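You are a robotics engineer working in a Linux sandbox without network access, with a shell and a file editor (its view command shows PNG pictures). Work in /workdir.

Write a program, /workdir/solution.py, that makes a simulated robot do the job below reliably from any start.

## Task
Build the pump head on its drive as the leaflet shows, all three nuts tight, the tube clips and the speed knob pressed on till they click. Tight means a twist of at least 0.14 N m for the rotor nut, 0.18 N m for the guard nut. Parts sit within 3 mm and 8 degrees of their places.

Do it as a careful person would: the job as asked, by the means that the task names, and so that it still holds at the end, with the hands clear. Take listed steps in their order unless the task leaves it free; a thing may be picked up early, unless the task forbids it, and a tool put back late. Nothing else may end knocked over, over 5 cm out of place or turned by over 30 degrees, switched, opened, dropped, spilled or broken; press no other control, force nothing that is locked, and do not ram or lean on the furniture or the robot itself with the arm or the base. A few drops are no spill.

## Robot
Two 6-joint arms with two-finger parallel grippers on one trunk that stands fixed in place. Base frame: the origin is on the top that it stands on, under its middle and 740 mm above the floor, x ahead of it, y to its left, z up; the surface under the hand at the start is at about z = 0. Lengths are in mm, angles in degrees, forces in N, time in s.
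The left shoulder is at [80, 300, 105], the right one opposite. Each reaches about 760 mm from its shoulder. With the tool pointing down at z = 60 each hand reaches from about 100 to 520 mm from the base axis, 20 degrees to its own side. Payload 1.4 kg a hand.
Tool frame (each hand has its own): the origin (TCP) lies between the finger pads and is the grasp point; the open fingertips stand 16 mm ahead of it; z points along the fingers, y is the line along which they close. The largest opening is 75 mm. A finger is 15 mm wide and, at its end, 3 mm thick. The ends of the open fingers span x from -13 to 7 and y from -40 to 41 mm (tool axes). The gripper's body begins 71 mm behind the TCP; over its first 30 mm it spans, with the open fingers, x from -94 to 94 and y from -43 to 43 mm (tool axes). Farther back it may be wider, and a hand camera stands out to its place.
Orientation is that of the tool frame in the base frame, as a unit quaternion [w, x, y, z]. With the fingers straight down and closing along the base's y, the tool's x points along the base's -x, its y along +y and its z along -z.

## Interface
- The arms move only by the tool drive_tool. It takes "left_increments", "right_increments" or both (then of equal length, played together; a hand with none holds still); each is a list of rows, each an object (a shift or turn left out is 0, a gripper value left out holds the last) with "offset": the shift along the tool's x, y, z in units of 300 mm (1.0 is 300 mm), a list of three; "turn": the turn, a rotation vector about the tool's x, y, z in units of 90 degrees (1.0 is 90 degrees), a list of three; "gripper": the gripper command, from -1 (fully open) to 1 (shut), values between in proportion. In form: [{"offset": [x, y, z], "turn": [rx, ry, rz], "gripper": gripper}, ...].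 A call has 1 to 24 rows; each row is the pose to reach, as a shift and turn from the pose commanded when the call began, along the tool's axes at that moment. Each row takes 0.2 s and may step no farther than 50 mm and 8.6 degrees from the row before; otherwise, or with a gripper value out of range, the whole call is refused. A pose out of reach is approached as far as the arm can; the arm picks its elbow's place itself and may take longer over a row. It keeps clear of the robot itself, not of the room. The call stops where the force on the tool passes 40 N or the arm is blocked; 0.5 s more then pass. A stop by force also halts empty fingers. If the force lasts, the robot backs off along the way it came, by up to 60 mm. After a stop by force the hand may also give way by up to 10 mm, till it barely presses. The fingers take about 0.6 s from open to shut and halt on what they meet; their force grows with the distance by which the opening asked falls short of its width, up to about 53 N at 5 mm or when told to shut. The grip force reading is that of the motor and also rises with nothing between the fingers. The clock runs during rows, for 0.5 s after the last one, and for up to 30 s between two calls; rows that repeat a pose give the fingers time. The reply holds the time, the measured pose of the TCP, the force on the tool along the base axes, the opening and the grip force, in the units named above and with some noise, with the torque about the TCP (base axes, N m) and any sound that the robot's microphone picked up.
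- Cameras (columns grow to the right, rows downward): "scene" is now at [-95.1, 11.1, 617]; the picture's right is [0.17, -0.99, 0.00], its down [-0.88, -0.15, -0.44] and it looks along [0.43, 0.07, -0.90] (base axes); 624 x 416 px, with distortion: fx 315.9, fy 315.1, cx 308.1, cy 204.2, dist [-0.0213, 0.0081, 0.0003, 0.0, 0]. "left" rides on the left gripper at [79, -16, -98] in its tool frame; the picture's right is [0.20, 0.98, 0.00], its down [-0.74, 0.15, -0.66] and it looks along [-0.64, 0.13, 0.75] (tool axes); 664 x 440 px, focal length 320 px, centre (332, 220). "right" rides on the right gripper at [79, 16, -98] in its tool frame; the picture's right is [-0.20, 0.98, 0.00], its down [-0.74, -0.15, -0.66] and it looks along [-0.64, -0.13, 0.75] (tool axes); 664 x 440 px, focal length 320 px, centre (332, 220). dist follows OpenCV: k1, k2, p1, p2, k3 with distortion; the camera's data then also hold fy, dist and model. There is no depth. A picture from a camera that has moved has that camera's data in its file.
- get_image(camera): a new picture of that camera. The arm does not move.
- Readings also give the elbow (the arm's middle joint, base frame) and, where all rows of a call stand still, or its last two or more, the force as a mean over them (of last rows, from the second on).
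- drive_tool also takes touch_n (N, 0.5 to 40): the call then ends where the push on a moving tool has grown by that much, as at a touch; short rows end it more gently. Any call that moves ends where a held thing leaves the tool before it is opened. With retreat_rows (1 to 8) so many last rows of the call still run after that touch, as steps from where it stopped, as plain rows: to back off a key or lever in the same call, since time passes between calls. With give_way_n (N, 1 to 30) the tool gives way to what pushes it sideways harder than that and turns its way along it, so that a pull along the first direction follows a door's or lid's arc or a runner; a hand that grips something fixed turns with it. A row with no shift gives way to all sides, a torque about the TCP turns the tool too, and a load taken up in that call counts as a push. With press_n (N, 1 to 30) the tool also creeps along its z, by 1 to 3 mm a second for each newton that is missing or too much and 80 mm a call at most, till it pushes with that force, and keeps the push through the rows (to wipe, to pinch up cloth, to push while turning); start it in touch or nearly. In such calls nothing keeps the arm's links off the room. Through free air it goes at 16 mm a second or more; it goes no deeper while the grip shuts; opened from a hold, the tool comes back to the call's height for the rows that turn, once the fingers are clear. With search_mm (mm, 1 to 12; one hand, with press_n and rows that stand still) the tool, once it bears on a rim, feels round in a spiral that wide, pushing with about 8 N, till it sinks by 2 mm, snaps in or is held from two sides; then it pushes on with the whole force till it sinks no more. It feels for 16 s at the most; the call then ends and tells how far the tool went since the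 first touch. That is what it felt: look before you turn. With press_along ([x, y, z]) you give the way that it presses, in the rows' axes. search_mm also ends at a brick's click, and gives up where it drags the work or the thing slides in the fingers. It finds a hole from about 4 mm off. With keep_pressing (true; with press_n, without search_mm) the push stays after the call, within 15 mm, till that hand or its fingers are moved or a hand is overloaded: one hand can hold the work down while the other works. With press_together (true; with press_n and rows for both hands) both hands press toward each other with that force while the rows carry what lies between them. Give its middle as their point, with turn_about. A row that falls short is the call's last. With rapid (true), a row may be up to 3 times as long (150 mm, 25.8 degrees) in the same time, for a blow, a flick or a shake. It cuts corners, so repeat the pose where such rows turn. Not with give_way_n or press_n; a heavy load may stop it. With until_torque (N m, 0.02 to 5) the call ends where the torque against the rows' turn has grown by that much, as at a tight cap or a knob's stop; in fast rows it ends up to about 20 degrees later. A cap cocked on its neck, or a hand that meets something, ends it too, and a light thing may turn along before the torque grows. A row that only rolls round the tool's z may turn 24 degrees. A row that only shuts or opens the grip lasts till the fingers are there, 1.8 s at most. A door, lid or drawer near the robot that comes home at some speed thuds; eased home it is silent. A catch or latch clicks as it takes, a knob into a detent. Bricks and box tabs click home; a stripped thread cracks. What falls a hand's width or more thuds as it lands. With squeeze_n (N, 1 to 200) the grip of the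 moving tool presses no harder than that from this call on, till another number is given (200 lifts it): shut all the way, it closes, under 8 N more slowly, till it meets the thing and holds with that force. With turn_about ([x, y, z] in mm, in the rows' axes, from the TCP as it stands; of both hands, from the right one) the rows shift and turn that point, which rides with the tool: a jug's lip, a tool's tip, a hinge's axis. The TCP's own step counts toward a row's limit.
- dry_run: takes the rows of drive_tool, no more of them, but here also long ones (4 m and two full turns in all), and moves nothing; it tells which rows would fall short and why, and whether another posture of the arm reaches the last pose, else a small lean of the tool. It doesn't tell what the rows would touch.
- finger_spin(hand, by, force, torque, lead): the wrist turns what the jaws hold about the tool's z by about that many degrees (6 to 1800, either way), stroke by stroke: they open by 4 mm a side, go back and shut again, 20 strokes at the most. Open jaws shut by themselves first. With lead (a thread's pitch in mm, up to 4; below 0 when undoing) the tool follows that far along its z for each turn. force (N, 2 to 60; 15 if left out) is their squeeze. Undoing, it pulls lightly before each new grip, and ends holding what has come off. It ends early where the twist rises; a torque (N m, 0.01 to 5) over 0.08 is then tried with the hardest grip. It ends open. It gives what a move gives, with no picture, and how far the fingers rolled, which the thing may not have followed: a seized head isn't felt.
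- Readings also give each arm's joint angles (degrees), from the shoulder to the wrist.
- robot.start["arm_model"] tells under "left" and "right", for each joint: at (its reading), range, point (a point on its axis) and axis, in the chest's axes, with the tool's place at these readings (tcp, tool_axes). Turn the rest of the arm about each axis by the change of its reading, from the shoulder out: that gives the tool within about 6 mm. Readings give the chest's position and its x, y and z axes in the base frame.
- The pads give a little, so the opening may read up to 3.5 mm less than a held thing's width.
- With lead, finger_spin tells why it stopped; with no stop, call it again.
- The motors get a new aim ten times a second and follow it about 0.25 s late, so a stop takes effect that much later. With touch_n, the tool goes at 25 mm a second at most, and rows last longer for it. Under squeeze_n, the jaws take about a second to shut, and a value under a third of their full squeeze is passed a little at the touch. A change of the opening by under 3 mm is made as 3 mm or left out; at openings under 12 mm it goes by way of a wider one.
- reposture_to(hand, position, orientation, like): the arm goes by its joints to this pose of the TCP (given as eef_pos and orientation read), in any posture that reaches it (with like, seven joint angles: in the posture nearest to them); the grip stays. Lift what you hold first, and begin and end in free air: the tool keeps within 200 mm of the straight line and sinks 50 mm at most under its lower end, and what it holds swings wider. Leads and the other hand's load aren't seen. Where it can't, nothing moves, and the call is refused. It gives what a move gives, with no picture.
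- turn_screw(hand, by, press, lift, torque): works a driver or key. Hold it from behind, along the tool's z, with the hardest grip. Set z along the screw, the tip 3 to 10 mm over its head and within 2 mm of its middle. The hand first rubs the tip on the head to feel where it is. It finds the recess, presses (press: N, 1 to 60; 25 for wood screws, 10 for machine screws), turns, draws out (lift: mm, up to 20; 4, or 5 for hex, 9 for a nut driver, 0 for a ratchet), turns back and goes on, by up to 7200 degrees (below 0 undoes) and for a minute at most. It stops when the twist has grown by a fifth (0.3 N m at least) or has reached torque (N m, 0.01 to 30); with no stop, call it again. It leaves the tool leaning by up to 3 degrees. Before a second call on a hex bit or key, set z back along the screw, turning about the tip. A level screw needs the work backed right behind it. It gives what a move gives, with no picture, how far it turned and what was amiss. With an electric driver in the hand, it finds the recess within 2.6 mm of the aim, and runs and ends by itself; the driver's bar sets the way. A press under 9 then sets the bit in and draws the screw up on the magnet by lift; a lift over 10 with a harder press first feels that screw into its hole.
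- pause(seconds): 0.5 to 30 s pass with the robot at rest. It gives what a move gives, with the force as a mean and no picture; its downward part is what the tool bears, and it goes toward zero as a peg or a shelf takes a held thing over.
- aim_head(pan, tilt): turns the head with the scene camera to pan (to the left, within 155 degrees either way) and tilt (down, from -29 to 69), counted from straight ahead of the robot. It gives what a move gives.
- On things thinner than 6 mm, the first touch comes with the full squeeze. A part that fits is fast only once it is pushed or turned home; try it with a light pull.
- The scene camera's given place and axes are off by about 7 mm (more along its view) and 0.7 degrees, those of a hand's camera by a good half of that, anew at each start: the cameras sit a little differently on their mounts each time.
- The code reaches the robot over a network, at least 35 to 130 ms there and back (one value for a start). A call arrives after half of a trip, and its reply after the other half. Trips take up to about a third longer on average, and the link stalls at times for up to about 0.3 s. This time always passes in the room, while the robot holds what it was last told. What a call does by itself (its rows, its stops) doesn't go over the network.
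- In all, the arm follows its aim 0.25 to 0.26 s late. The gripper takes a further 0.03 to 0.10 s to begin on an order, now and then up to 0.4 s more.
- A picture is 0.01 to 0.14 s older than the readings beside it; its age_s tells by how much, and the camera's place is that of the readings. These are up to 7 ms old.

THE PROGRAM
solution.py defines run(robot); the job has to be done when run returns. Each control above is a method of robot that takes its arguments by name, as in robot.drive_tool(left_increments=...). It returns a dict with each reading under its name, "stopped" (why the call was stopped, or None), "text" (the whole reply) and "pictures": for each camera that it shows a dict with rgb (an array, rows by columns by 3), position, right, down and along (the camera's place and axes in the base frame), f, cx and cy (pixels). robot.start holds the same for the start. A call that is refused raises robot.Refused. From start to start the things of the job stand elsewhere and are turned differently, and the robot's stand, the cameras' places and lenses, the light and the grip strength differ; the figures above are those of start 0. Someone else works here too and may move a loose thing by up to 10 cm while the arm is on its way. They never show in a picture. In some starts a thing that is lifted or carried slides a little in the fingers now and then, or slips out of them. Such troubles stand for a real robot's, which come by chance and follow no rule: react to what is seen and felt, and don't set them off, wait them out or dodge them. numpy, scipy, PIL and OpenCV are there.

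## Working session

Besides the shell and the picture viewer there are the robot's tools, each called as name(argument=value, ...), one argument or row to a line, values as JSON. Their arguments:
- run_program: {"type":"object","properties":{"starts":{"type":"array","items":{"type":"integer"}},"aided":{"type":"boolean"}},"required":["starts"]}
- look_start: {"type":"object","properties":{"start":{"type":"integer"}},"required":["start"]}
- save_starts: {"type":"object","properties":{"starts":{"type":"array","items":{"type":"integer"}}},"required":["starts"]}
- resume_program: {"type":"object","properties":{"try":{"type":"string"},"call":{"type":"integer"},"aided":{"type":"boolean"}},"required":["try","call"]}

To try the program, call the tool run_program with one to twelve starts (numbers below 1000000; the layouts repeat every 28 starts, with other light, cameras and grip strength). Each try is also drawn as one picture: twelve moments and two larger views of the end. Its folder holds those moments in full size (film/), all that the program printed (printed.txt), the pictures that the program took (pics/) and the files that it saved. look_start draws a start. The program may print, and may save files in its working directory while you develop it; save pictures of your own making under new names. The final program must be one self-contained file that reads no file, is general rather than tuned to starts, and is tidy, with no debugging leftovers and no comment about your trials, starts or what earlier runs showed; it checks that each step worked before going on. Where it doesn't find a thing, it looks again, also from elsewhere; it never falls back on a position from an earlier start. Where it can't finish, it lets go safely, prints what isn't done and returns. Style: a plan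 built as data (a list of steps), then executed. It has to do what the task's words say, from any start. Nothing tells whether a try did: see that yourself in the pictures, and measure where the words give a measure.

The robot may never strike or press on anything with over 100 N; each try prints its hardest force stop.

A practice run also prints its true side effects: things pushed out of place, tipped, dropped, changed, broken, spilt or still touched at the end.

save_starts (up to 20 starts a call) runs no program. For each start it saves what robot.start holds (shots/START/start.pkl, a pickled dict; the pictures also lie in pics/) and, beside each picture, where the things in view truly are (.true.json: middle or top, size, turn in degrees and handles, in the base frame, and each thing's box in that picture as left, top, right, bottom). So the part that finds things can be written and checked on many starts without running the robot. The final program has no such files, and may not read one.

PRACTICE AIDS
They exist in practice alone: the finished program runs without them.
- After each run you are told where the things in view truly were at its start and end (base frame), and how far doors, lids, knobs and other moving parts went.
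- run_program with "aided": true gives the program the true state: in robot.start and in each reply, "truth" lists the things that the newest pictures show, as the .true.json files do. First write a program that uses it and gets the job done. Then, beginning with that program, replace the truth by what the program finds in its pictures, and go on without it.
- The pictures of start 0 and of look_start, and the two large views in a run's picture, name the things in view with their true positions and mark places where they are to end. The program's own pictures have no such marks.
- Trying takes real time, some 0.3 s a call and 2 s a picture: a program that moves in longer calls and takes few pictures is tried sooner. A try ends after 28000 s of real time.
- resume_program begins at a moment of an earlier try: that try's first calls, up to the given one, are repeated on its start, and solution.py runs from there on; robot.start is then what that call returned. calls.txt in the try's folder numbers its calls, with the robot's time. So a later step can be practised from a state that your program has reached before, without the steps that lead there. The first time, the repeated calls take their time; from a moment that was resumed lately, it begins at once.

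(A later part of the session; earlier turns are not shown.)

run_program(
  starts=[437,441,433,425,427,420,422,426,428,447,423,440],
  aided=true,
)

```text
start 437: the program ran to its end; ended at 1763 s after 1093 calls; force stops 0; side effects: none; picture: runs/027_start437/film.png
truly, at the start (base frame, mm): pump drive middle [396.0, 110.0, 57.0], turned -80.0 degrees; pump rotor middle [317.0, 504.0, 17.0], turned -22.0 degrees; rotor plate middle [228.0, 359.0, 4.0], turned 103.0 degrees; tube track middle [527.0, 416.0, 19.0], turned -24.0 degrees; rotor guard middle [210.0, 52.0, 14.0], turned -92.0 degrees; roller middle [288.0, 85.0, 9.0], turned -7.0 degrees; roller middle [214.0, 48.0, 13.0], turned 113.0 degrees; roller middle [276.0, -87.0, 9.0], turned -153.0 degrees; roller middle [473.0, -268.0, 10.0], turned -1.0 degrees; rotor nut middle [347.0, -280.0, 8.0], turned -13.0 degrees; guard nut middle [405.0, -261.0, 8.0], turned 114.0 degrees; guard nut middle [212.0, -224.0, 8.0], turned -40.0 degrees; blue tube clip middle [579.0, -177.0, 8.0], turned 13.0 degrees; red tube clip middle [158.0, -157.0, 8.0], turned -107.0 degrees; speed knob middle [232.0, -161.0, 10.0], turned 104.0 degrees; collection tube middle [385.0, -365.0, 42.0], turned -90.0 degrees
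truly, at the end (base frame, mm): pump drive middle [396.0, 110.0, 57.0], turned -80.0 degrees; pump rotor middle [401.0, 138.0, 72.0], turned 10.0 degrees; rotor plate middle [401.0, 138.0, 86.0], turned -170.0 degrees; tube track middle [410.0, 140.0, 74.0], turned -81.0 degrees; rotor guard middle [401.0, 139.0, 96.0], turned -81.0 degrees; roller middle [381.0, 152.0, 72.0], turned 77.0 degrees; roller middle [387.0, 118.0, 72.0], turned 179.0 degrees; rotor nut middle [402.0, 139.0, 99.0], turned 106.0 degrees; guard nut middle [412.0, 76.0, 108.0], turned 179.0 degrees; guard nut middle [391.0, 202.0, 108.0], turned -67.0 degrees; blue tube clip middle [336.0, 154.0, 72.0], turned 99.0 degrees; red tube clip middle [345.0, 103.0, 72.0], turned 97.0 degrees; speed knob middle [371.0, 20.0, 65.0], turned 114.0 degrees; collection tube middle [309.0, -365.0, 42.0], turned -90.0 degrees; collection tube middle [347.0, -365.0, 42.0], turned -90.0 degrees; manifold lid middle [243.0, -590.0, 15.0], turned -90.0 degrees
rotor: done
roller 1: done
roller 2: done
roller 3: done
roller 4: done
plate: done
rotor nut: done
track: done
blue clip: done
red clip: done
guard: done
guard nut 1: done
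guard nut 2: done
knob: done
The pump head is built.

start 441: the program ran to its end; ended at 1932 s after 1170 calls; force stops 0; side effects: none; picture: runs/027_start441/film.png
truly, at the start (base frame, mm): pump drive middle [384.0, 140.0, 57.0], turned 74.0 degrees; pump rotor middle [168.0, 321.0, 17.0], turned 98.0 degrees; tube track middle [483.0, 398.0, 19.0], turned -25.0 degrees; rotor guard middle [236.0, 125.0, 14.0], turned -90.0 degrees; roller middle [362.0, -175.0, 23.0], turned 64.0 degrees; roller middle [288.0, -306.0, 9.0], turned -56.0 degrees; roller middle [465.0, -262.0, 10.0], turned -3.0 degrees; roller middle [335.0, -96.0, 9.0], turned -164.0 degrees; rotor nut middle [245.0, -24.0, 8.0], turned 126.0 degrees; guard nut middle [206.0, -126.0, 8.0], turned -38.0 degrees; guard nut middle [411.0, -276.0, 8.0], turned 18.0 degrees; blue tube clip middle [612.0, -179.0, 8.0], turned -54.0 degrees; red tube clip middle [247.0, -209.0, 8.0], turned -38.0 degrees; speed knob middle [519.0, -245.0, 10.0], turned 134.0 degrees; collection tube middle [385.0, -365.0, 42.0], turned -90.0 degrees; collection tube middle [423.0, -365.0, 42.0], turned -90.0 degrees
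truly, at the end (base frame, mm): pump drive middle [384.0, 140.0, 57.0], turned 74.0 degrees; rotor plate middle [367.0, 116.0, 86.0], turned -105.0 degrees; tube track middle [358.0, 119.0, 74.0], turned 74.0 degrees; rotor guard middle [366.0, 117.0, 96.0], turned -106.0 degrees; roller middle [355.0, 138.0, 72.0], turned 4.0 degrees; rotor nut middle [367.0, 116.0, 99.0], turned 109.0 degrees; guard nut middle [384.0, 178.0, 108.0], turned -128.0 degrees; guard nut middle [349.0, 55.0, 108.0], turned -94.0 degrees; blue tube clip middle [419.0, 74.0, 72.0], turned 74.0 degrees; red tube clip middle [433.0, 124.0, 72.0], turned 76.0 degrees; speed knob middle [445.0, 210.0, 65.0], turned 13.0 degrees; collection tube middle [309.0, -365.0, 42.0], turned -90.0 degrees; collection tube middle [347.0, -365.0, 42.0], turned -90.0 degrees; manifold lid middle [243.0, -590.0, 15.0], turned -90.0 degrees; collection tube middle [385.0, -365.0, 42.0], turned -90.0 degrees; tube holder middle [385.0, -365.0, 17.0], turned -90.0 degrees
rotor: the rotor has moved
rotor: done
roller 1: done
roller 2: the hand met something
roller 2: done
roller 3: done
roller 4: done
plate: done
rotor nut: done
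track: done
blue clip: done
red clip: done
guard: done
guard nut 1: done
guard nut 2: done
knob: done
The pump head is built.

start 433: the program ran to its end; ended at 1723 s after 1097 calls; force stops 0; side effects: none; picture: runs/027_start433/film.png
truly, at the start (base frame, mm): pump drive middle [355.0, -50.0, 57.0], turned 93.0 degrees; pump rotor middle [369.0, 168.0, 17.0], turned -99.0 degrees; rotor plate middle [182.0, 132.0, 4.0], turned -108.0 degrees; tube track middle [515.0, 300.0, 19.0], turned 46.0 degrees; rotor guard middle [232.0, -20.0, 14.0], turned -90.0 degrees; roller middle [190.0, -75.0, 9.0], turned -110.0 degrees; roller middle [181.0, 61.0, 9.0], turned -140.0 degrees; roller middle [400.0, -194.0, 9.0], turned 14.0 degrees; roller middle [197.0, -257.0, 9.0], turned 102.0 degrees; rotor nut middle [184.0, -20.0, 8.0], turned -76.0 degrees; guard nut middle [418.0, -353.0, 12.0], turned 124.0 degrees; guard nut middle [254.0, -228.0, 8.0], turned -96.0 degrees; blue tube clip middle [293.0, -396.0, 8.0], turned 158.0 degrees; red tube clip middle [556.0, -334.0, 8.0], turned -177.0 degrees; speed knob middle [279.0, -316.0, 13.0], turned 114.0 degrees; peg board middle [385.0, -275.0, 11.0], turned -90.0 degrees
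truly, at the end (base frame, mm): pump drive middle [355.0, -50.0, 57.0], turned 93.0 degrees; rotor plate middle [346.0, -78.0, 86.0], turned -173.0 degrees; tube track middle [338.0, -78.0, 74.0], turned 93.0 degrees; rotor guard middle [347.0, -78.0, 96.0], turned -87.0 degrees; rotor nut middle [346.0, -78.0, 99.0], turned 143.0 degrees; guard nut middle [343.0, -14.0, 108.0], turned 147.0 degrees; guard nut middle [349.0, -142.0, 108.0], turned 162.0 degrees; blue tube clip middle [410.0, -100.0, 72.0], turned -88.0 degrees; red tube clip middle [407.0, -49.0, 72.0], turned 93.0 degrees; speed knob middle [391.0, 37.0, 65.0], turned -88.0 degrees; collection tube middle [309.0, -465.0, 42.0], turned -90.0 degrees; collection tube middle [347.0, -465.0, 42.0], turned -90.0 degrees; collection tube middle [385.0, -465.0, 42.0], turned -90.0 degrees; tube holder middle [385.0, -465.0, 17.0], turned -90.0 degrees; collection tube middle [423.0, -465.0, 42.0], turned -90.0 degrees; manifold lid middle [243.0, -690.0, 15.0], turned -90.0 degrees
rotor: done
roller 1: done
roller 2: done
roller 3: done
roller 4: done
plate: done
rotor nut: done
track: done
blue clip: done
red clip: done
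guard: done
guard nut 1: done
guard nut 2: done
knob: done
The pump head is built.

start 425: the program ran to its end; ended at 1776 s after 1136 calls; force stops 0; side effects: none; picture: runs/027_start425/film.png
truly, at the start (base frame, mm): pump drive middle [365.0, -27.0, 57.0], turned -90.0 degrees; pump rotor middle [247.0, 140.0, 17.0], turned 162.0 degrees; rotor plate middle [291.0, 278.0, 4.0], turned 116.0 degrees; tube track middle [480.0, 313.0, 19.0], turned 118.0 degrees; rotor guard middle [228.0, -53.0, 14.0], turned -88.0 degrees; roller middle [262.0, 78.0, 9.0], turned 164.0 degrees; roller middle [459.0, -174.0, 9.0], turned 55.0 degrees; roller middle [446.0, -394.0, 9.0], turned -60.0 degrees; roller middle [472.0, 55.0, 9.0], turned 94.0 degrees; rotor nut middle [489.0, -267.0, 11.0], turned 63.0 degrees; guard nut middle [398.0, -367.0, 13.0], turned -180.0 degrees; guard nut middle [265.0, -312.0, 8.0], turned 175.0 degrees; blue tube clip middle [136.0, -98.0, 8.0], turned 112.0 degrees; red tube clip middle [361.0, -172.0, 8.0], turned -104.0 degrees; speed knob middle [263.0, -217.0, 10.0], turned 72.0 degrees; peg board middle [385.0, -275.0, 11.0], turned -90.0 degrees
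truly, at the end (base frame, mm): pump drive middle [365.0, -28.0, 57.0], turned -90.0 degrees; pump rotor middle [375.0, 0.0, 72.0], turned -89.0 degrees; rotor plate middle [375.0, -1.0, 86.0], turned 91.0 degrees; tube track middle [384.0, -1.0, 74.0], turned -90.0 degrees; rotor guard middle [374.0, 0.0, 96.0], turned -90.0 degrees; roller middle [358.0, -18.0, 72.0], turned -137.0 degrees; roller middle [357.0, 17.0, 72.0], turned 128.0 degrees; rotor nut middle [375.0, 0.0, 99.0], turned 53.0 degrees; guard nut middle [375.0, 64.0, 108.0], turned 137.0 degrees; guard nut middle [375.0, -64.0, 108.0], turned 146.0 degrees; blue tube clip middle [313.0, 26.0, 72.0], turned 90.0 degrees; red tube clip middle [313.0, -26.0, 72.0], turned 89.0 degrees; speed knob middle [325.0, -112.0, 65.0], turned 56.0 degrees; collection tube middle [309.0, -465.0, 42.0], turned -90.0 degrees; collection tube middle [347.0, -465.0, 42.0], turned -90.0 degrees; collection tube middle [385.0, -465.0, 42.0], turned -90.0 degrees
rotor: done
roller 1: done
roller 2: done
roller 3: done
roller 4: done
plate: done
rotor nut: done
track: done
blue clip: done
red clip: done
guard: done
guard nut 1: done
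guard nut 2: done
knob: done
The pump head is built.

start 427: the program ran to its end; ended at 1850 s after 1180 calls; force stops 0; side effects: none; picture: runs/027_start427/film.png
truly, at the start (base frame, mm): pump drive middle [358.0, -18.0, 57.0], turned -56.0 degrees; pump rotor middle [79.0, -89.0, 17.0], turned -71.0 degrees; rotor plate middle [115.0, 58.0, 4.0], turned -14.0 degrees; tube track middle [198.0, 208.0, 19.0], turned -117.0 degrees; rotor guard middle [265.0, -133.0, 14.0], turned -46.0 degrees; roller middle [319.0, -257.0, 9.0], turned 154.0 degrees; roller middle [640.0, -138.0, 9.0], turned 50.0 degrees; roller middle [353.0, -303.0, 9.0], turned -19.0 degrees; roller middle [421.0, -206.0, 9.0], turned 155.0 degrees; rotor nut middle [484.0, -138.0, 8.0], turned -128.0 degrees; guard nut middle [376.0, -240.0, 8.0], turned -21.0 degrees; guard nut middle [508.0, -358.0, 8.0], turned 147.0 degrees; blue tube clip middle [683.0, -214.0, 8.0], turned -34.0 degrees; red tube clip middle [431.0, -265.0, 8.0], turned -126.0 degrees; speed knob middle [454.0, -327.0, 10.0], turned 121.0 degrees; peg board middle [537.0, -205.0, 11.0], turned -45.0 degrees
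truly, at the end (base frame, mm): pump drive middle [358.0, -18.0, 57.0], turned -56.0 degrees; pump rotor middle [352.0, 11.0, 72.0], turned -56.0 degrees; rotor plate middle [352.0, 11.0, 86.0], turned 34.0 degrees; tube track middle [359.0, 16.0, 74.0], turned -57.0 degrees; rotor guard middle [352.0, 11.0, 96.0], turned -57.0 degrees; roller middle [328.0, 15.0, 72.0], turned 81.0 degrees; roller middle [347.0, -14.0, 72.0], turned 14.0 degrees; rotor nut middle [351.0, 11.0, 99.0], turned -34.0 degrees; guard nut middle [316.0, 64.0, 108.0], turned -3.0 degrees; guard nut middle [387.0, -42.0, 108.0], turned -136.0 degrees; blue tube clip middle [285.0, -2.0, 72.0], turned 124.0 degrees; red tube clip middle [314.0, -45.0, 72.0], turned 124.0 degrees; speed knob middle [372.0, -110.0, 65.0], turned -154.0 degrees; guard rest middle [265.0, -133.0, 5.0], turned -46.0 degrees
rotor: done
roller 1: done
roller 2: done
roller 3: done
roller 4: done
plate: done
rotor nut: done
track: done
blue clip: done
red clip: done
guard: done
guard nut 1: done
guard nut 2: done
knob: the knob has slipped out of the fingers
knob: done
The pump head is built.

start 420: the program ran to its end; ended at 1742 s after 1133 calls; force stops 0; side effects: none; picture: runs/027_start420/film.png
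truly, at the start (base frame, mm): pump drive middle [370.0, 55.0, 57.0], turned 92.0 degrees; pump rotor middle [252.0, 237.0, 17.0], turned 157.0 degrees; rotor plate middle [132.0, 216.0, 4.0], turned -118.0 degrees; tube track middle [414.0, 383.0, 19.0], turned 104.0 degrees; rotor guard middle [244.0, 78.0, 14.0], turned -89.0 degrees; roller middle [187.0, 105.0, 9.0], turned -10.0 degrees; roller middle [522.0, -191.0, 9.0], turned 89.0 degrees; roller middle [426.0, -160.0, 23.0], turned -41.0 degrees; rotor nut middle [343.0, -215.0, 22.0], turned 165.0 degrees; guard nut middle [206.0, -164.0, 8.0], turned 5.0 degrees; guard nut middle [420.0, -295.0, 8.0], turned -171.0 degrees; blue tube clip middle [216.0, -213.0, 8.0], turned 39.0 degrees; red tube clip middle [224.0, -76.0, 8.0], turned -7.0 degrees; speed knob middle [200.0, 6.0, 10.0], turned 170.0 degrees; collection tube middle [385.0, -365.0, 42.0], turned -90.0 degrees; collection tube middle [423.0, -365.0, 42.0], turned -90.0 degrees
truly, at the end (base frame, mm): pump drive middle [370.0, 55.0, 57.0], turned 92.0 degrees; rotor plate middle [361.0, 27.0, 86.0], turned 178.0 degrees; tube track middle [352.0, 27.0, 74.0], turned 91.0 degrees; rotor guard middle [361.0, 28.0, 96.0], turned -89.0 degrees; rotor nut middle [361.0, 27.0, 99.0], turned -74.0 degrees; guard nut middle [359.0, 91.0, 108.0], turned -24.0 degrees; guard nut middle [362.0, -37.0, 108.0], turned 127.0 degrees; blue tube clip middle [423.0, 3.0, 72.0], turned -88.0 degrees; red tube clip middle [422.0, 55.0, 72.0], turned 91.0 degrees; speed knob middle [408.0, 141.0, 65.0], turned 107.0 degrees; collection tube middle [309.0, -365.0, 42.0], turned -90.0 degrees; collection tube middle [347.0, -365.0, 42.0], turned -90.0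 degrees; manifold lid middle [243.0, -590.0, 15.0], turned -90.0 degrees; collection tube middle [385.0, -365.0, 42.0], turned -90.0 degrees; tube holder middle [385.0, -365.0, 17.0], turned -90.0 degrees; manifold tank middle [365.0, -600.0, 49.0], turned -90.0 degrees
rotor: done
roller 1: done
roller 2: done
roller 3: done
roller 4: done
plate: done
rotor nut: done
track: done
blue clip: done
red clip: done
guard: done
guard nut 1: done
guard nut 2: done
knob: done
The pump head is built.

start 422: the program ran to its end; ended at 1687 s after 1024 calls; force stops 0; side effects: none; picture: runs/027_start422/film.png
truly, at the start (base frame, mm): pump drive middle [347.0, 50.0, 57.0], turned -90.0 degrees; pump rotor middle [413.0, 227.0, 17.0], turned 19.0 degrees; rotor plate middle [240.0, 225.0, 4.0], turned 23.0 degrees; tube track middle [329.0, 441.0, 19.0], turned -113.0 degrees; rotor guard middle [202.0, 80.0, 14.0], turned -97.0 degrees; roller middle [463.0, 26.0, 9.0], turned 15.0 degrees; roller middle [499.0, -166.0, 9.0], turned -75.0 degrees; roller middle [272.0, -237.0, 9.0], turned 167.0 degrees; roller middle [545.0, -210.0, 9.0], turned 18.0 degrees; rotor nut middle [414.0, -269.0, 8.0], turned 113.0 degrees; guard nut middle [274.0, -286.0, 8.0], turned 106.0 degrees; guard nut middle [220.0, -213.0, 8.0], turned -120.0 degrees; blue tube clip middle [163.0, -35.0, 8.0], turned 105.0 degrees; red tube clip middle [341.0, -306.0, 8.0], turned 33.0 degrees; speed knob middle [199.0, -83.0, 10.0], turned 131.0 degrees; collection tube middle [385.0, -365.0, 42.0], turned -90.0 degrees
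truly, at the end (base frame, mm): pump drive middle [348.0, 50.0, 57.0], turned -90.0 degrees; pump rotor middle [358.0, 78.0, 72.0], turned 86.0 degrees; rotor plate middle [357.0, 77.0, 86.0], turned 85.0 degrees; tube track middle [366.0, 77.0, 74.0], turned -90.0 degrees; rotor guard middle [357.0, 78.0, 96.0], turned -90.0 degrees; roller middle [342.0, 97.0, 72.0], turned 14.0 degrees; roller middle [339.0, 61.0, 72.0], turned -156.0 degrees; rotor nut middle [358.0, 78.0, 99.0], turned -113.0 degrees; guard nut middle [358.0, 14.0, 108.0], turned 17.0 degrees; guard nut middle [358.0, 142.0, 108.0], turned 173.0 degrees; blue tube clip middle [296.0, 104.0, 72.0], turned 90.0 degrees; red tube clip middle [296.0, 52.0, 72.0], turned 90.0 degrees; speed knob middle [308.0, -34.0, 65.0], turned -20.0 degrees; collection tube middle [309.0, -365.0, 42.0], turned -90.0 degrees; collection tube middle [347.0, -365.0, 42.0], turned -90.0 degrees; manifold lid middle [243.0, -590.0, 15.0], turned -90.0 degrees
rotor: done
roller 1: done
roller 2: done
roller 3: done
roller 4: done
plate: done
rotor nut: done
track: done
blue clip: done
red clip: done
guard: done
guard nut 1: done
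guard nut 2: done
knob: done
The pump head is built.

start 426: the program ran to its end; ended at 1714 s after 1133 calls; force stops 0; side effects: none; picture: runs/027_start426/film.png
truly, at the start (base frame, mm): pump drive middle [365.0, 73.0, 57.0], turned -90.0 degrees; pump rotor middle [377.0, 252.0, 17.0], turned 75.0 degrees; rotor plate middle [159.0, 140.0, 4.0], turned -1.0 degrees; tube track middle [309.0, 376.0, 19.0], turned 82.0 degrees; rotor guard middle [236.0, 83.0, 14.0], turned -90.0 degrees; roller middle [423.0, -142.0, 23.0], turned -53.0 degrees; roller middle [465.0, 103.0, 9.0], turned 124.0 degrees; roller middle [198.0, -183.0, 9.0], turned 58.0 degrees; roller middle [552.0, -178.0, 9.0], turned 32.0 degrees; rotor nut middle [209.0, -79.0, 8.0], turned -98.0 degrees; guard nut middle [331.0, -269.0, 8.0], turned -17.0 degrees; guard nut middle [414.0, -196.0, 22.0], turned 163.0 degrees; blue tube clip middle [451.0, -298.0, 8.0], turned 95.0 degrees; red tube clip middle [179.0, -28.0, 8.0], turned -154.0 degrees; speed knob middle [356.0, -133.0, 24.0], turned -172.0 degrees; collection tube middle [385.0, -365.0, 42.0], turned -90.0 degrees
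truly, at the end (base frame, mm): pump drive middle [365.0, 72.0, 57.0], turned -90.0 degrees; rotor plate middle [375.0, 100.0, 86.0], turned 90.0 degrees; tube track middle [366.0, 100.0, 74.0], turned 90.0 degrees; rotor guard middle [375.0, 100.0, 96.0], turned -91.0 degrees; rotor nut middle [375.0, 100.0, 99.0], turned -127.0 degrees; guard nut middle [375.0, 164.0, 108.0], turned -80.0 degrees; guard nut middle [375.0, 36.0, 108.0], turned 174.0 degrees; blue tube clip middle [313.0, 126.0, 72.0], turned 89.0 degrees; red tube clip middle [313.0, 74.0, 72.0], turned 89.0 degrees; speed knob middle [325.0, -12.0, 65.0], turned 111.0 degrees; collection tube middle [309.0, -365.0, 42.0], turned -90.0 degrees; collection tube middle [347.0, -365.0, 42.0], turned -90.0 degrees; manifold lid middle [243.0, -590.0, 15.0], turned -90.0 degrees; collection tube middle [385.0, -365.0, 42.0], turned -90.0 degrees; tube holder middle [385.0, -365.0, 17.0], turned -90.0 degrees; manifold tank middle [365.0, -600.0, 49.0], turned -90.0 degrees
rotor: done
roller 1: done
roller 2: done
roller 3: done
roller 4: done
plate: done
rotor nut: the rotor nut has slipped out of the fingers
rotor nut: done
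track: the track has slipped out of the fingers
track: done
blue clip: done
red clip: done
guard: done
guard nut 1: done
guard nut 2: done
knob: done
The pump head is built.

start 428: the program ran to its end; ended at 1647 s after 1062 calls; force stops 0; side effects: none; picture: runs/027_start428/film.png
truly, at the start (base frame, mm): pump drive middle [365.0, 115.0, 57.0], turned -88.0 degrees; pump rotor middle [180.0, 243.0, 17.0], turned 27.0 degrees; rotor plate middle [247.0, 358.0, 4.0], turned 50.0 degrees; tube track middle [404.0, 330.0, 19.0], turned -168.0 degrees; rotor guard middle [215.0, 113.0, 14.0], turned -83.0 degrees; roller middle [243.0, -96.0, 9.0], turned 83.0 degrees; roller middle [353.0, -289.0, 9.0], turned -180.0 degrees; roller middle [534.0, -157.0, 9.0], turned 72.0 degrees; roller middle [492.0, -229.0, 9.0], turned -40.0 degrees; rotor nut middle [183.0, -20.0, 8.0], turned 159.0 degrees; guard nut middle [366.0, -70.0, 8.0], turned -173.0 degrees; guard nut middle [189.0, -145.0, 8.0], turned -51.0 degrees; blue tube clip middle [270.0, -41.0, 8.0], turned -1.0 degrees; red tube clip middle [191.0, -78.0, 8.0], turned -77.0 degrees; speed knob middle [474.0, 39.0, 10.0], turned 177.0 degrees; collection tube middle [385.0, -365.0, 42.0], turned -90.0 degrees
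truly, at the end (base frame, mm): pump drive middle [365.0, 115.0, 57.0], turned -88.0 degrees; pump rotor middle [375.0, 142.0, 72.0], turned 2.0 degrees; rotor plate middle [374.0, 142.0, 86.0], turned 1.0 degrees; tube track middle [383.0, 142.0, 74.0], turned -88.0 degrees; rotor guard middle [374.0, 143.0, 96.0], turned -89.0 degrees; roller middle [357.0, 159.0, 72.0], turned 68.0 degrees; roller middle [358.0, 124.0, 72.0], turned -180.0 degrees; rotor nut middle [375.0, 142.0, 99.0], turned 144.0 degrees; guard nut middle [376.0, 78.0, 108.0], turned -174.0 degrees; guard nut middle [373.0, 206.0, 108.0], turned 14.0 degrees; blue tube clip middle [312.0, 167.0, 72.0], turned 90.0 degrees; red tube clip middle [313.0, 115.0, 72.0], turned 91.0 degrees; speed knob middle [328.0, 29.0, 65.0], turned 178.0 degrees; collection tube middle [309.0, -365.0, 42.0], turned -90.0 degrees; collection tube middle [347.0, -365.0, 42.0], turned -90.0 degrees; manifold lid middle [243.0, -590.0, 15.0], turned -90.0 degrees
rotor: done
roller 1: done
roller 2: done
roller 3: done
roller 4: done
plate: done
rotor nut: done
track: done
blue clip: done
red clip: done
guard: done
guard nut 1: done
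guard nut 2: done
knob: done
The pump head is built.

start 447: the program ran to its end; ended at 1650 s after 1024 calls; force stops 0; side effects: none; picture: runs/027_start447/film.png
truly, at the start (base frame, mm): pump drive middle [365.0, 73.0, 57.0], turned -90.0 degrees; pump rotor middle [367.0, 267.0, 17.0], turned 15.0 degrees; rotor plate middle [266.0, 262.0, 4.0], turned -147.0 degrees; tube track middle [375.0, 404.0, 19.0], turned 96.0 degrees; rotor guard middle [232.0, 85.0, 14.0], turned -91.0 degrees; roller middle [250.0, -252.0, 9.0], turned -143.0 degrees; roller middle [263.0, -79.0, 9.0], turned -33.0 degrees; roller middle [467.0, 191.0, 9.0], turned 0.0 degrees; roller middle [478.0, 21.0, 9.0], turned 177.0 degrees; rotor nut middle [466.0, 109.0, 8.0], turned 13.0 degrees; guard nut middle [212.0, -47.0, 8.0], turned -153.0 degrees; guard nut middle [412.0, -200.0, 22.0], turned -102.0 degrees; blue tube clip middle [361.0, -286.0, 8.0], turned 63.0 degrees; red tube clip middle [98.0, 20.0, 8.0], turned 128.0 degrees; speed knob middle [216.0, -163.0, 10.0], turned 115.0 degrees; collection tube middle [385.0, -365.0, 42.0], turned -90.0 degrees
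truly, at the end (base frame, mm): pump drive middle [365.0, 73.0, 57.0], turned -90.0 degrees; pump rotor middle [375.0, 100.0, 72.0], turned 0.0 degrees; rotor plate middle [375.0, 100.0, 86.0], turned 180.0 degrees; tube track middle [383.0, 100.0, 74.0], turned -90.0 degrees; rotor guard middle [375.0, 100.0, 96.0], turned -90.0 degrees; roller middle [357.0, 82.0, 72.0], turned -24.0 degrees; roller middle [357.0, 117.0, 72.0], turned -4.0 degrees; rotor nut middle [375.0, 100.0, 99.0], turned -48.0 degrees; guard nut middle [375.0, 164.0, 108.0], turned -95.0 degrees; guard nut middle [375.0, 36.0, 108.0], turned 169.0 degrees; blue tube clip middle [313.0, 126.0, 72.0], turned 90.0 degrees; red tube clip middle [313.0, 74.0, 72.0], turned 90.0 degrees; speed knob middle [325.0, -12.0, 65.0], turned -20.0 degrees; collection tube middle [309.0, -365.0, 42.0], turned -90.0 degrees; collection tube middle [347.0, -365.0, 42.0], turned -90.0 degrees; manifold lid middle [243.0, -590.0, 15.0], turned -90.0 degrees
rotor: done
roller 1: done
roller 2: done
roller 3: the fingers have not closed on the roller 3
roller 3: done
roller 4: done
plate: done
rotor nut: done
track: done
blue clip: done
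red clip: done
guard: done
guard nut 1: done
guard nut 2: done
knob: done
The pump head is built.

start 423: the program ran to its end; ended at 1612 s after 1027 calls; force stops 0; side effects: none; picture: runs/027_start423/film.png
truly, at the start (base frame, mm): pump drive middle [360.0, 110.0, 57.0], turned -89.0 degrees; pump rotor middle [426.0, 285.0, 17.0], turned 19.0 degrees; rotor plate middle [383.0, 515.0, 4.0], turned -82.0 degrees; tube track middle [231.0, 332.0, 19.0], turned -76.0 degrees; rotor guard middle [229.0, 145.0, 14.0], turned -88.0 degrees; roller middle [159.0, 86.0, 9.0], turned -120.0 degrees; roller middle [427.0, -284.0, 9.0], turned -154.0 degrees; roller middle [227.0, -184.0, 9.0], turned -118.0 degrees; roller middle [253.0, -59.0, 9.0], turned -86.0 degrees; rotor nut middle [470.0, -193.0, 22.0], turned -125.0 degrees; guard nut middle [545.0, -194.0, 8.0], turned 79.0 degrees; guard nut middle [375.0, -49.0, 8.0], turned 140.0 degrees; blue tube clip middle [161.0, -144.0, 8.0], turned 150.0 degrees; red tube clip middle [478.0, -255.0, 8.0], turned -70.0 degrees; speed knob middle [493.0, -45.0, 13.0], turned -4.0 degrees; collection tube middle [385.0, -365.0, 42.0], turned -90.0 degrees
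truly, at the end (base frame, mm): pump drive middle [360.0, 110.0, 57.0], turned -89.0 degrees; pump rotor middle [370.0, 138.0, 72.0], turned 87.0 degrees; rotor plate middle [369.0, 138.0, 86.0], turned -94.0 degrees; tube track middle [378.0, 138.0, 74.0], turned -89.0 degrees; rotor guard middle [370.0, 137.0, 96.0], turned -89.0 degrees; roller middle [351.0, 121.0, 72.0], turned -91.0 degrees; roller middle [353.0, 157.0, 72.0], turned -155.0 degrees; rotor nut middle [370.0, 138.0, 99.0], turned -153.0 degrees; guard nut middle [369.0, 202.0, 108.0], turned 7.0 degrees; guard nut middle [371.0, 74.0, 108.0], turned 37.0 degrees; blue tube clip middle [307.0, 163.0, 72.0], turned 90.0 degrees; red tube clip middle [308.0, 111.0, 72.0], turned 90.0 degrees; speed knob middle [321.0, 25.0, 65.0], turned -47.0 degrees; collection tube middle [309.0, -365.0, 42.0], turned -90.0 degrees; collection tube middle [347.0, -365.0, 42.0], turned -90.0 degrees; manifold lid middle [243.0, -590.0, 15.0], turned -90.0 degrees
rotor: done
roller 1: done
roller 2: done
roller 3: done
roller 4: done
plate: done
rotor nut: done
track: done
blue clip: done
red clip: done
guard: done
guard nut 1: the arm fell short of a pose
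guard nut 1: done
guard nut 2: done
knob: done
The pump head is built.

start 440: the program ran to its end; ended at 1719 s after 1080 calls; force stops 0; side effects: none; picture: runs/027_start440/film.png
truly, at the start (base frame, mm): pump drive middle [366.0, -46.0, 57.0], turned -90.0 degrees; pump rotor middle [315.0, 207.0, 17.0], turned -178.0 degrees; rotor plate middle [421.0, 125.0, 4.0], turned -94.0 degrees; tube track middle [378.0, 330.0, 19.0], turned -30.0 degrees; rotor guard middle [221.0, -39.0, 14.0], turned -102.0 degrees; roller middle [258.0, -252.0, 10.0], turned -98.0 degrees; roller middle [256.0, 87.0, 9.0], turned 15.0 degrees; roller middle [541.0, -295.0, 9.0], turned 20.0 degrees; roller middle [231.0, -337.0, 9.0], turned -119.0 degrees; rotor nut middle [173.0, -156.0, 8.0], turned -11.0 degrees; guard nut middle [139.0, -16.0, 8.0], turned -127.0 degrees; guard nut middle [413.0, -389.0, 8.0], turned -174.0 degrees; blue tube clip middle [470.0, -141.0, 8.0], turned 94.0 degrees; red tube clip middle [232.0, -265.0, 8.0], turned 177.0 degrees; speed knob middle [184.0, -232.0, 10.0], turned 97.0 degrees; peg board middle [385.0, -275.0, 11.0], turned -90.0 degrees
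truly, at the end (base frame, mm): pump drive middle [366.0, -46.0, 57.0], turned -90.0 degrees; pump rotor middle [375.0, -18.0, 72.0], turned -90.0 degrees; rotor plate middle [375.0, -18.0, 86.0], turned 0.0 degrees; tube track middle [384.0, -18.0, 74.0], turned -90.0 degrees; rotor guard middle [376.0, -18.0, 96.0], turned -90.0 degrees; roller middle [358.0, -36.0, 72.0], turned 70.0 degrees; roller middle [393.0, -36.0, 72.0], turned 19.0 degrees; roller middle [358.0, -1.0, 72.0], turned 20.0 degrees; rotor nut middle [376.0, -18.0, 99.0], turned -98.0 degrees; guard nut middle [376.0, -82.0, 108.0], turned 95.0 degrees; guard nut middle [375.0, 46.0, 108.0], turned 110.0 degrees; blue tube clip middle [313.0, 8.0, 72.0], turned 90.0 degrees; red tube clip middle [314.0, -44.0, 72.0], turned 90.0 degrees; speed knob middle [326.0, -130.0, 65.0], turned 142.0 degrees; collection tube middle [309.0, -465.0, 42.0], turned -90.0 degrees; collection tube middle [347.0, -465.0, 42.0], turned -90.0 degrees
rotor: done
roller 1: done
roller 2: done
roller 3: done
roller 4: done
plate: done
rotor nut: done
track: done
blue clip: done
red clip: done
guard: done
guard nut 1: done
guard nut 2: done
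knob: done
The pump head is built.
```

```bash
cd /workdir; awk '/CHECKPOINT 7/,/CHECKPOINT 6/' runs/027_start426/notes.txt | cut -c1-210 | head -120; sed -n 140,245p src/c_models.py | grep -n -i -A4 "track"
```

```text
[487 t761 p109] CHECKPOINT 7 487 cpu 142
[490 t764 p110]    identify track True [('track', 0.84, 0.81, 0.99, 0)] None [317.2 365.6  18.3] tilt 0.0
[490 t764 p110] cost 34.0
[490 t764 p110] leg left (12.8, array([ 0. , 45.3, 37. ]), 40, 0.0) 0 7 0 [375.29  86.73  55.  ]
[497 t772 p111]    see l track True 0.73 0.83 [-0.9 -0.8  0.   0.2  0.  -0.2]
[498 t774 p111] closed in [ 0.46  0.08 -0.08 -0.06  0.18  0.07] [0.7, 0.0, 0.2]
[501 t776 p112]    see l track True 0.7 0.86 [-1.1  1.5  0.7 -0.1  0.1 -0.9]
[503 t779 p112] REPLY drive_tool {'stopped': 'stopped in row 5 (left hand): the held thing left the tool; the commanded pose is now the measured one', 'stopped in row 5 (left hand)': 'the held thing left the to
[503 t779 p112] SETBACK the track has slipped out of the fingers 
[507 t782 p113]    see l drive True 0.82 0.26 [ 0.5 -0.1 -0.1  0.   0.1 -0.1]
[507 t782 p113]    identify track False [('track', 0.37, 0.2, 0.99, 0)] None [319.  298.6  75.8] tilt 13.0
[510 t785 p114]    see l drive True 0.78 0.73 [ 0.5  0.6  0.9  0.  -0.1  0.2]
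[510 t785 p114]    see l leaflet True 0.81 0.23 [ 0.1  1.  -0.   0.1 -0.  -0.1]
[510 t785 p114]    see l board True 0.54 0.18 [ 0.1 -0.  -0.  -0.   0.   0. ]
[510 t785 p114]    see l rack True 0.51 0.22 [-0.3  0.7 -0.  -0.   0.  -0.1]
[510 t785 p114]    identify track True [('track', 0.57, 0.34, 1.0, 0)] None [316.1 328.4  18.3] tilt 0.0
[510 t785 p114] cost 27.0
[510 t785 p114] leg left (34.8, array([-55.7,   0. ,  37. ]), 20, 0) 0 7 0 [375.4   86.38  55.01]
[516 t791 p115]    see l track True 0.55 0.95 [ 0.3  1.3  0.   0.2  0.1 -0.2]
[519 t796 p115] closed in [-0.79  0.18 -0.2   0.23  0.    0.26] [0.1, 0.0, 0.1]
[522 t799 p116]    see l track True 0.48 0.82 [-0.1  1.8 -0.1 -0.2  0.1  0.1]
[527 t807 p117]    see l track True 0.46 0.82 [ 0.1  0.3 -0.2 -0.1 -0.  -0.1]
[527 t807 p117]    see l drive True 0.8 0.3 [ 0.5 -0.  -0.  -0.  -0.1  0. ]
[532 t814 p118]    see l track True 0.46 0.82 [ 0.1  0.1 -0.1 -0.1  0.  -0.1]
[532 t814 p118]    see l drive True 0.78 0.28 [ 0.2 -0.  -0.2 -0.  -0.1  0. ]
[532 t814 p118] miss [ 0.23  0.25  0.43  0.   -0.19 -0.09]
[533 t817 p118] down 0 [ 0.14 -0.42 -6.82  0.11 -0.31 -0.06] [1.2, -0.8, -1.0]
[534 t818 p118] sink 36.2 [ 0.26 -0.37 37.06  0.1  -0.33 -0.06] [1.6, -0.7, -1.0]
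[535 t819 p118] sink 22.1 [ 0.21  0.08 24.67  0.32 -0.45 -0.08] [1.5, -0.5, -1.0]
[536 t820 p118] sink 9.7 [ 0.43 -0.04 13.49  0.43 -0.46 -0.08] [0.9, 0.6, -0.8]
[537 t822 p118] sink -1.5 [ 0.94  0.33  2.89  0.53 -0.45 -0.19] [-0.1, 0.4, -0.6]
[538 t822 p118] sink -3 [ 1.06  0.15  1.49  0.55 -0.45 -0.19] [0.9, -0.3, -1.0]
[541 t825 p119]    see l drive True 0.76 0.2 [-0.7  0.2 -0.1 -0.   0.   0.2]
[541 t825 p119]    see l track True 0.54 0.76 [ 0.3  0.2 -0.6  0.1  0.2 -0.1]
[541 t825 p119] misfit track [ 0.19 -0.06  0.32]
[541 t825 p119] CHECKPOINT 6 541 cpu 150
25:    wall = [(circle_points(0, 0, TRACK_HEIGHT, radius, 90 + turn), turn + back, width, cost)
26-            for turn, radius, width, cost in across_wall for back in (0, 180)]
27-    on_pin = [((PIN_SPAN, PIN_SPAN, 28), bearing, 5, 15) for bearing in range(0, 360, 30)]
28-    clip_grips = [((0, 0, 20), 90, 20, 0), ((0, 0, 20), 0, 16, 1)]
29-    end_on = [grasp._replace(pose=shift(0, 0, 15) @ rot_x(90) @ grasp.pose, point=(0, 0, 15))
--
39:        "track": Kind(track_shape(), rot_z([0]), grasps(wall, range(0, 41, 10), ((-2, 0),), 5.6),
40-                      [Rest(np.eye(4), 360, 0, 0)], 45, "teal"),
41-        "guard": Kind(guard_shape(), halves, grasps([((x, 0, 4), 0, 56, abs(x) / 4) for x in (0, -15, 15)], steep,
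42-                                                    ((7, 0), (10, 1), (13, 3))), [Rest(np.eye(4), 180, 0, 0)], 40, "orange"),
43-        "roller": Kind(roller_shape(), np.concatenate([ROUND, ROUND @ shift(0, 0, 18) @ rot_y(180)]),
```

View /workdir/runs/027_start426/film.png

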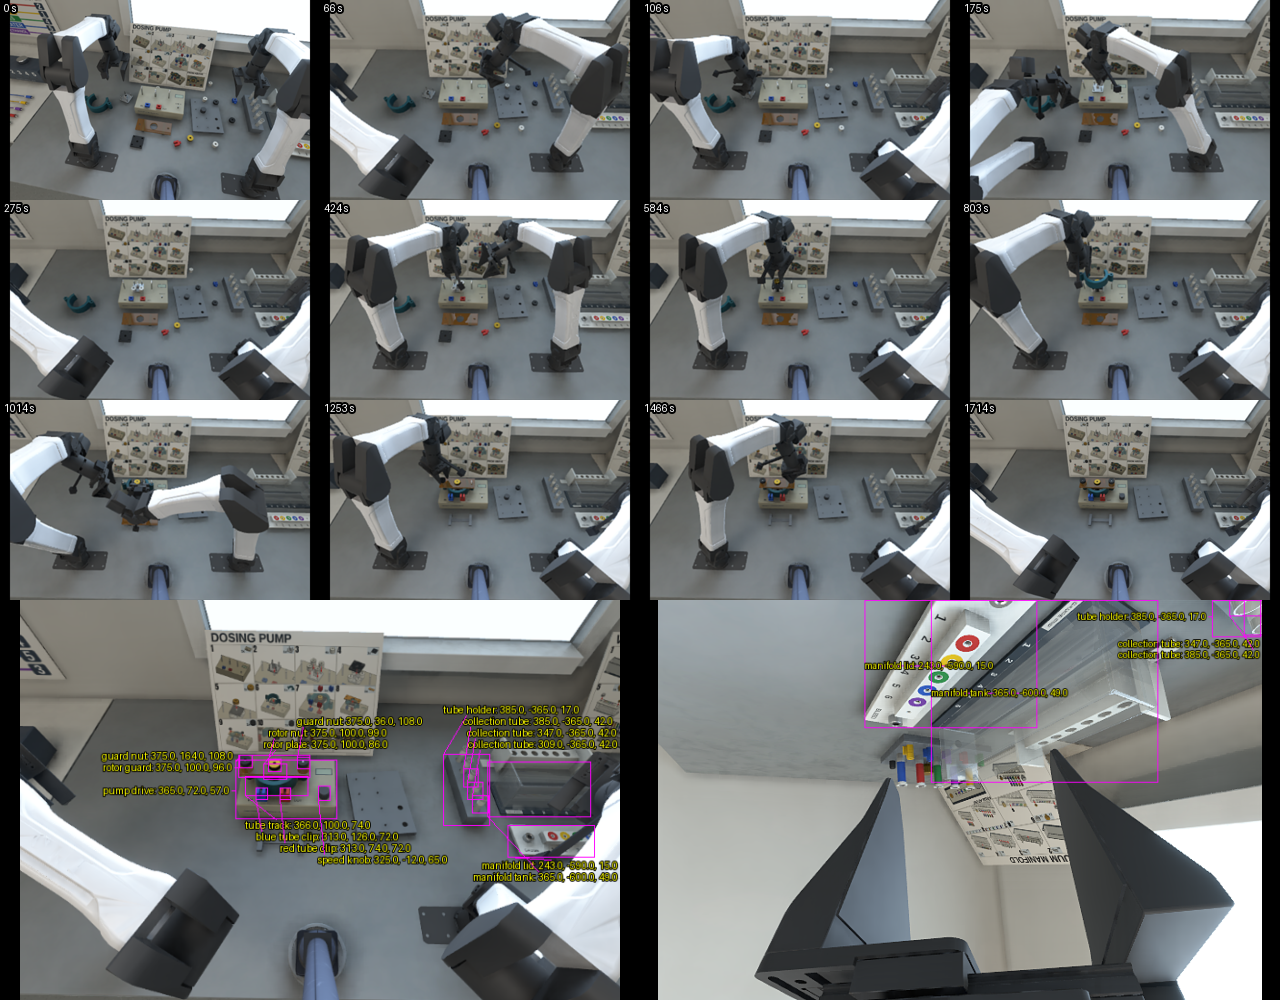

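```bash
cd /workdir; python - <<'EOF'
import cv2,numpy as np
ims=[cv2.resize(cv2.imread(f'runs/027_start426/o{k:03d}.jpg'),(664,440),interpolation=cv2.INTER_AREA) for k in (113,114,116,119)]
cv2.imwrite('/tmp/a.png',np.vstack([np.hstack(ims[:2]),np.hstack(ims[2:])]))
EOF
cat src/d_vision.py | sed -n 60,172p; grep -h "identify track\|identify rotor \|identify plate\|identify guard True" runs/02[3-7]*/notes.txt | grep True | sed 's/.*identify \([a-z]*\) True \[(.[a-z]*., \([0-9.]*\), \([0-9.]*\),.*/\1 \2 \3/' | sort | awk '{a[$1]=a[$1]" "$2"/"$3; n[$1]++; if(n[$1]<=8) b[$1]=b[$1]" "$2"/"$3} END{for(k in b) print k,n[k],b[k]}'
```

```text
    def nearest_edges(self, pixels, normals, reach):
        """For each sample the distance along its normal to the likeliest edge, and how clear that edge is."""
        steps = np.arange(-reach - 0.5, reach + 0.6, 0.5)
        tangents = normals[:, ::-1] * (1, -1)
        line = pixels[:, None] + normals[:, None] * steps[:, None]
        dx, dy = (sum(sample_image(slope, line + tangents[:, None] * k) for k in (-1, 0, 1)) / 3 for slope in self.slopes)
        across = norm(dx * normals[:, None, :1] + dy * normals[:, None, 1:], axis=2)
        along = norm(dx * tangents[:, None, :1] + dy * tangents[:, None, 1:], axis=2)[:, 1:-1]
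        before, peak, after = across[:, :-2], across[:, 1:-1], across[:, 2:]
        crest = (peak >= before) & (peak > after)
        offsets = steps[1:-1] + crest * 0.25 * (before - after) / np.minimum(before - 2 * peak + after, -1e-6)
        clear = crest * peak ** 2 / (peak ** 2 + 5 * along ** 2 + self.grain ** 2)
        best = np.argmax(clear * peak ** 0.4 * np.exp(-1.2 * (offsets / reach) ** 2), axis=1)
        rows = np.arange(len(best))
        return offsets[rows, best], clear[rows, best]

    def edge_maps(self, blur):
        """How clearly edges of each direction run near each pixel; about zero on plain and on busy ground."""
        if blur not in self._maps:
            if blur:
                self._maps[blur] = np.array([cv2.GaussianBlur(layer, (0, 0), blur) for layer in self.edge_maps(0)])
            else:
                dx, dy = self.slopes
                xx, xy, yy = (np.sum(a * b, axis=2) for a, b in ((dx, dx), (dx, dy), (dy, dy)))
                total = xx + yy + np.float32((1.5 * self.grain) ** 2)
                turns = np.arange(BINS, dtype=np.float32) * np.float32(np.pi / BINS)
                layers = np.array([((xx * c * c + 2 * xy * c * s + yy * s * s) / total) ** 3
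                                   for c, s in zip(np.cos(turns), np.sin(turns))])
                self._maps[0] = layers - layers.mean(axis=0)
        return self._maps[blur]

    def support(self, outline, twists, blur):
        """How well the outline lies on edges after each of the twists."""
        some = slice(None, None, len(outline.weights) // 110 + 1)
        motion = outline.motion[:, some].astype(np.float32)
        pixels = outline.pixels[some].astype(np.float32) + np.tensordot(twists.astype(np.float32), motion, 1)
        pixels = np.clip(pixels + 0.5, 0, (self.size - 1).astype(np.float32)).astype(np.int32)
        bins = np.round(heading(outline.normals[some]) * BINS / 180).astype(np.int32) % BINS
        index = (bins * self.size[1] + pixels[..., 1]) * self.size[0] + pixels[..., 0]
        return self.edge_maps(blur).ravel()[index] @ outline.weights[some] / outline.weights[some].sum()

    def search(self, outline, cov, keep=3):
        """The best few twists, well apart from each other, out of those that the covariance allows."""
        rng = np.random.default_rng(0)
        root = np.linalg.cholesky(cov + 1e-9 * np.eye(6))
        across = np.einsum("knc,nc->nk", outline.motion, outline.normals) @ root
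        spreads, axes = np.linalg.eigh(across.T @ across / len(across))
        spreads, root = np.sqrt(np.maximum(spreads, 1e-9)), root @ axes
        blurs = [1.0, 2.0, 4.0]
        while len(blurs) > 1 and np.prod(np.maximum(3.5 * spreads / blurs[-2], 1)) < 4000:
            blurs.pop()
        count = int(np.clip(np.prod(np.maximum(3.5 * spreads / blurs[-1], 1)), 60, 12000))
        draws = rng.normal(size=(count, 6)) * np.where(spreads > blurs[-1] / 2, 1.2, 0)
        for blur in blurs[::-1] + [1.0]:
            scores = self.support(outline, draws @ root.T, blur) * np.exp(-0.015 * np.sum(draws ** 2, axis=1))
            best = []
            while len(best) < (keep if blur == 1 else 4 * keep) and scores.max() > -1:
                best.append((scores.max(), draws[scores.argmax()]))
                scores[norm((draws - best[-1][1]) * spreads, axis=1) < 2 * blur] = -2
            jitter = rng.normal(size=(60, 1, 6)) * np.minimum(0.5 * blur / spreads, 0.5)
            jitter[0] = 0
            draws = (np.array([draw for _, draw in best]) + jitter).reshape(-1, 6)
        return [(score, root @ draw) for score, draw in best]

    def refine(self, shape, expected, cov, blockers, twist=np.zeros(6), reaches=(4, 3, 2, 2)):
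        """Draws the shape's edges onto the picture's.

        The quality is the share of its edges that are found, the weakest that share for the worst direction of edges.
        The pull is the information times the twist still to go.
        """
        stiffness = inv(cov + 1e-8 * np.eye(6))
        for reach in reaches:
            pose = expected @ from_twist(twist)
            outline = self.outline(shape, pose, blockers)
            if len(outline.weights) < 15:
                return Match(pose, 0.0, 0.0, np.zeros((6, 6)), np.zeros(6), outline.share)
            offsets, clear = self.nearest_edges(outline.pixels, outline.normals, reach)
            slope = np.einsum("knc,nc->nk", outline.motion, outline.normals)
            step = np.zeros(6)
            for _ in range(4):
                misses = offsets - slope @ step
                trust = outline.weights * clear ** 2 / (1 + (misses / (0.3 * reach)) ** 2) ** 2 / EDGE_NOISE ** 2
                information, pull = slope.T @ (slope * trust[:, None]), slope.T @ (trust * offsets)
                step = np.linalg.solve(information + stiffness, pull - stiffness @ twist)
            twist = twist + step
        found = clear * np.exp(-0.5 * (misses / 0.8) ** 2)
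        facing = outline.weights[:, None] * (outline.normals @ DIRECTIONS) ** 6
        return Match(expected @ from_twist(twist), np.average(found, weights=outline.weights),
                     (found @ facing / (facing.sum(axis=0) + 1e-9)).min(), information, pull - information @ step, outline.share)

    def hole_agreement(self, shape, pose):
        """1 if the end of a shape that faces the camera shows a hole just as it should, -1 if not, 0 if no end shows."""
        for z, facing, has_hole in shape.ends:
            if facing * pose[:3, 2] @ unit(-apply(pose, (0, 0, z))) > 0.3:
                circles = [apply(pose, circle_points(0, 0, z, radius, np.arange(0, 360, 30))) for radius in (1.2, 6)]
                middle, ring = (sample_image(self.rgb, self.project(circle)[None]) for circle in circles)
                return 1 if (middle.mean() < 0.8 * np.median(ring.mean(axis=-1))) == has_hole else -1
        return 0

    def merit(self, shape, match):
        return match.quality + 0.08 * self.hole_agreement(shape, match.pose)

    def match(self, shape, guesses, blockers, keep=3):
        """Matches for the best of the guesses, each a pose with its covariance, the best first."""
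        leads = []
        for pose, cov in guesses:
            outline = self.outline(shape, pose, blockers, 150)
            if len(outline.weights) >= 15:
                leads += [(score, pose, cov, twist) for score, twist in self.search(outline, cov, max(keep // len(guesses), 2))]
        leads.sort(key=lambda lead: -lead[0])
        matches = [(self.refine(shape, pose, cov, blockers, twist), pose, cov) for _, pose, cov, twist in leads[:keep]]
        return sorted(matches, key=lambda found: -self.merit(shape, found[0]))
rotor 42  0.56/0.5 0.57/0.44 0.58/0.44 0.58/0.55 0.6/0.49 0.6/0.51 0.61/0.51 0.61/0.56
[513 1  t770/p131]
[377 1  t593/p93]
guard 60  0.64/0.43 0.68/0.6 0.69/0.42 0.7/0.6 0.73/0.64 0.73/0.68 0.75/0.53 0.75/0.65
[320 1  t555/p73]
[311 2  t428/p78] t444/p80]
[302 2  t459/p71] t463/p69]
[330 1  t458/p80]
[321 2  t531/p82] t544/p75]
[312 1  t446/p80]
[303 1  t490/p76]
[176 1  t292/p47]
[331 1  t507/p78]
[322 2  t490/p76] t534/p76]
[245 1  t389/p55]
[84 1  t131/p22]
[305 1  t462/p72]
[264 1  t387/p66]
[187 1  t269/p46]
[120 2  t178/p33] t194/p28]
plate 43  0.74/0.6 0.75/0.6 0.76/0.6 0.77/0.6 0.77/0.63 0.78/0.57 0.78/0.62 0.78/0.64
[85 1  t152/p22]
[342 1  t478/p79]
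[315 1  t480/p79]
[325 1  t538/p77]
[316 1  t506/p78]
[307 1  t469/p73]
[284 1  t441/p66]
[122 1  t209/p31]
[294 2  t413/p71] t467/p71]
[285 2  t425/p69] t431/p70]
[200 1  t281/p50]
[390 1  t658/p89]
[309 1  t431/p76]
[277 1  t396/p64]
[259 1  t410/p60]
[115 1  t187/p30]
[346 1  t544/p78]
[328 1  t540/p80]
[296 2  t431/p70] t478/p68]
[287 1  t463/p72]
[278 1  t458/p66]
[269 1  t448/p62]
[365 1  t516/p82]
[297 1  t440/p69]
[1531 1  t2676/p409]
[135 1  t241/p34]
[126 1  t178/p30]
[384 1  t661/p91]
[240 1  t329/p57]
[204 1  t283/p49]
[136 1  t228/p36]
[127 1  t186/p32]
[109 1  t158/p28]
track 42  0.57/0.34 0.71/0.64 0.72/0.61 0.72/0.63 0.73/0.66 0.75/0.65 0.75/0.7 0.76/0.68
[349 1  t548/p79]
[299 4  t429/p72] t432/p67] t438/p71] t450/p76]
[119 1  t212/p30]
```

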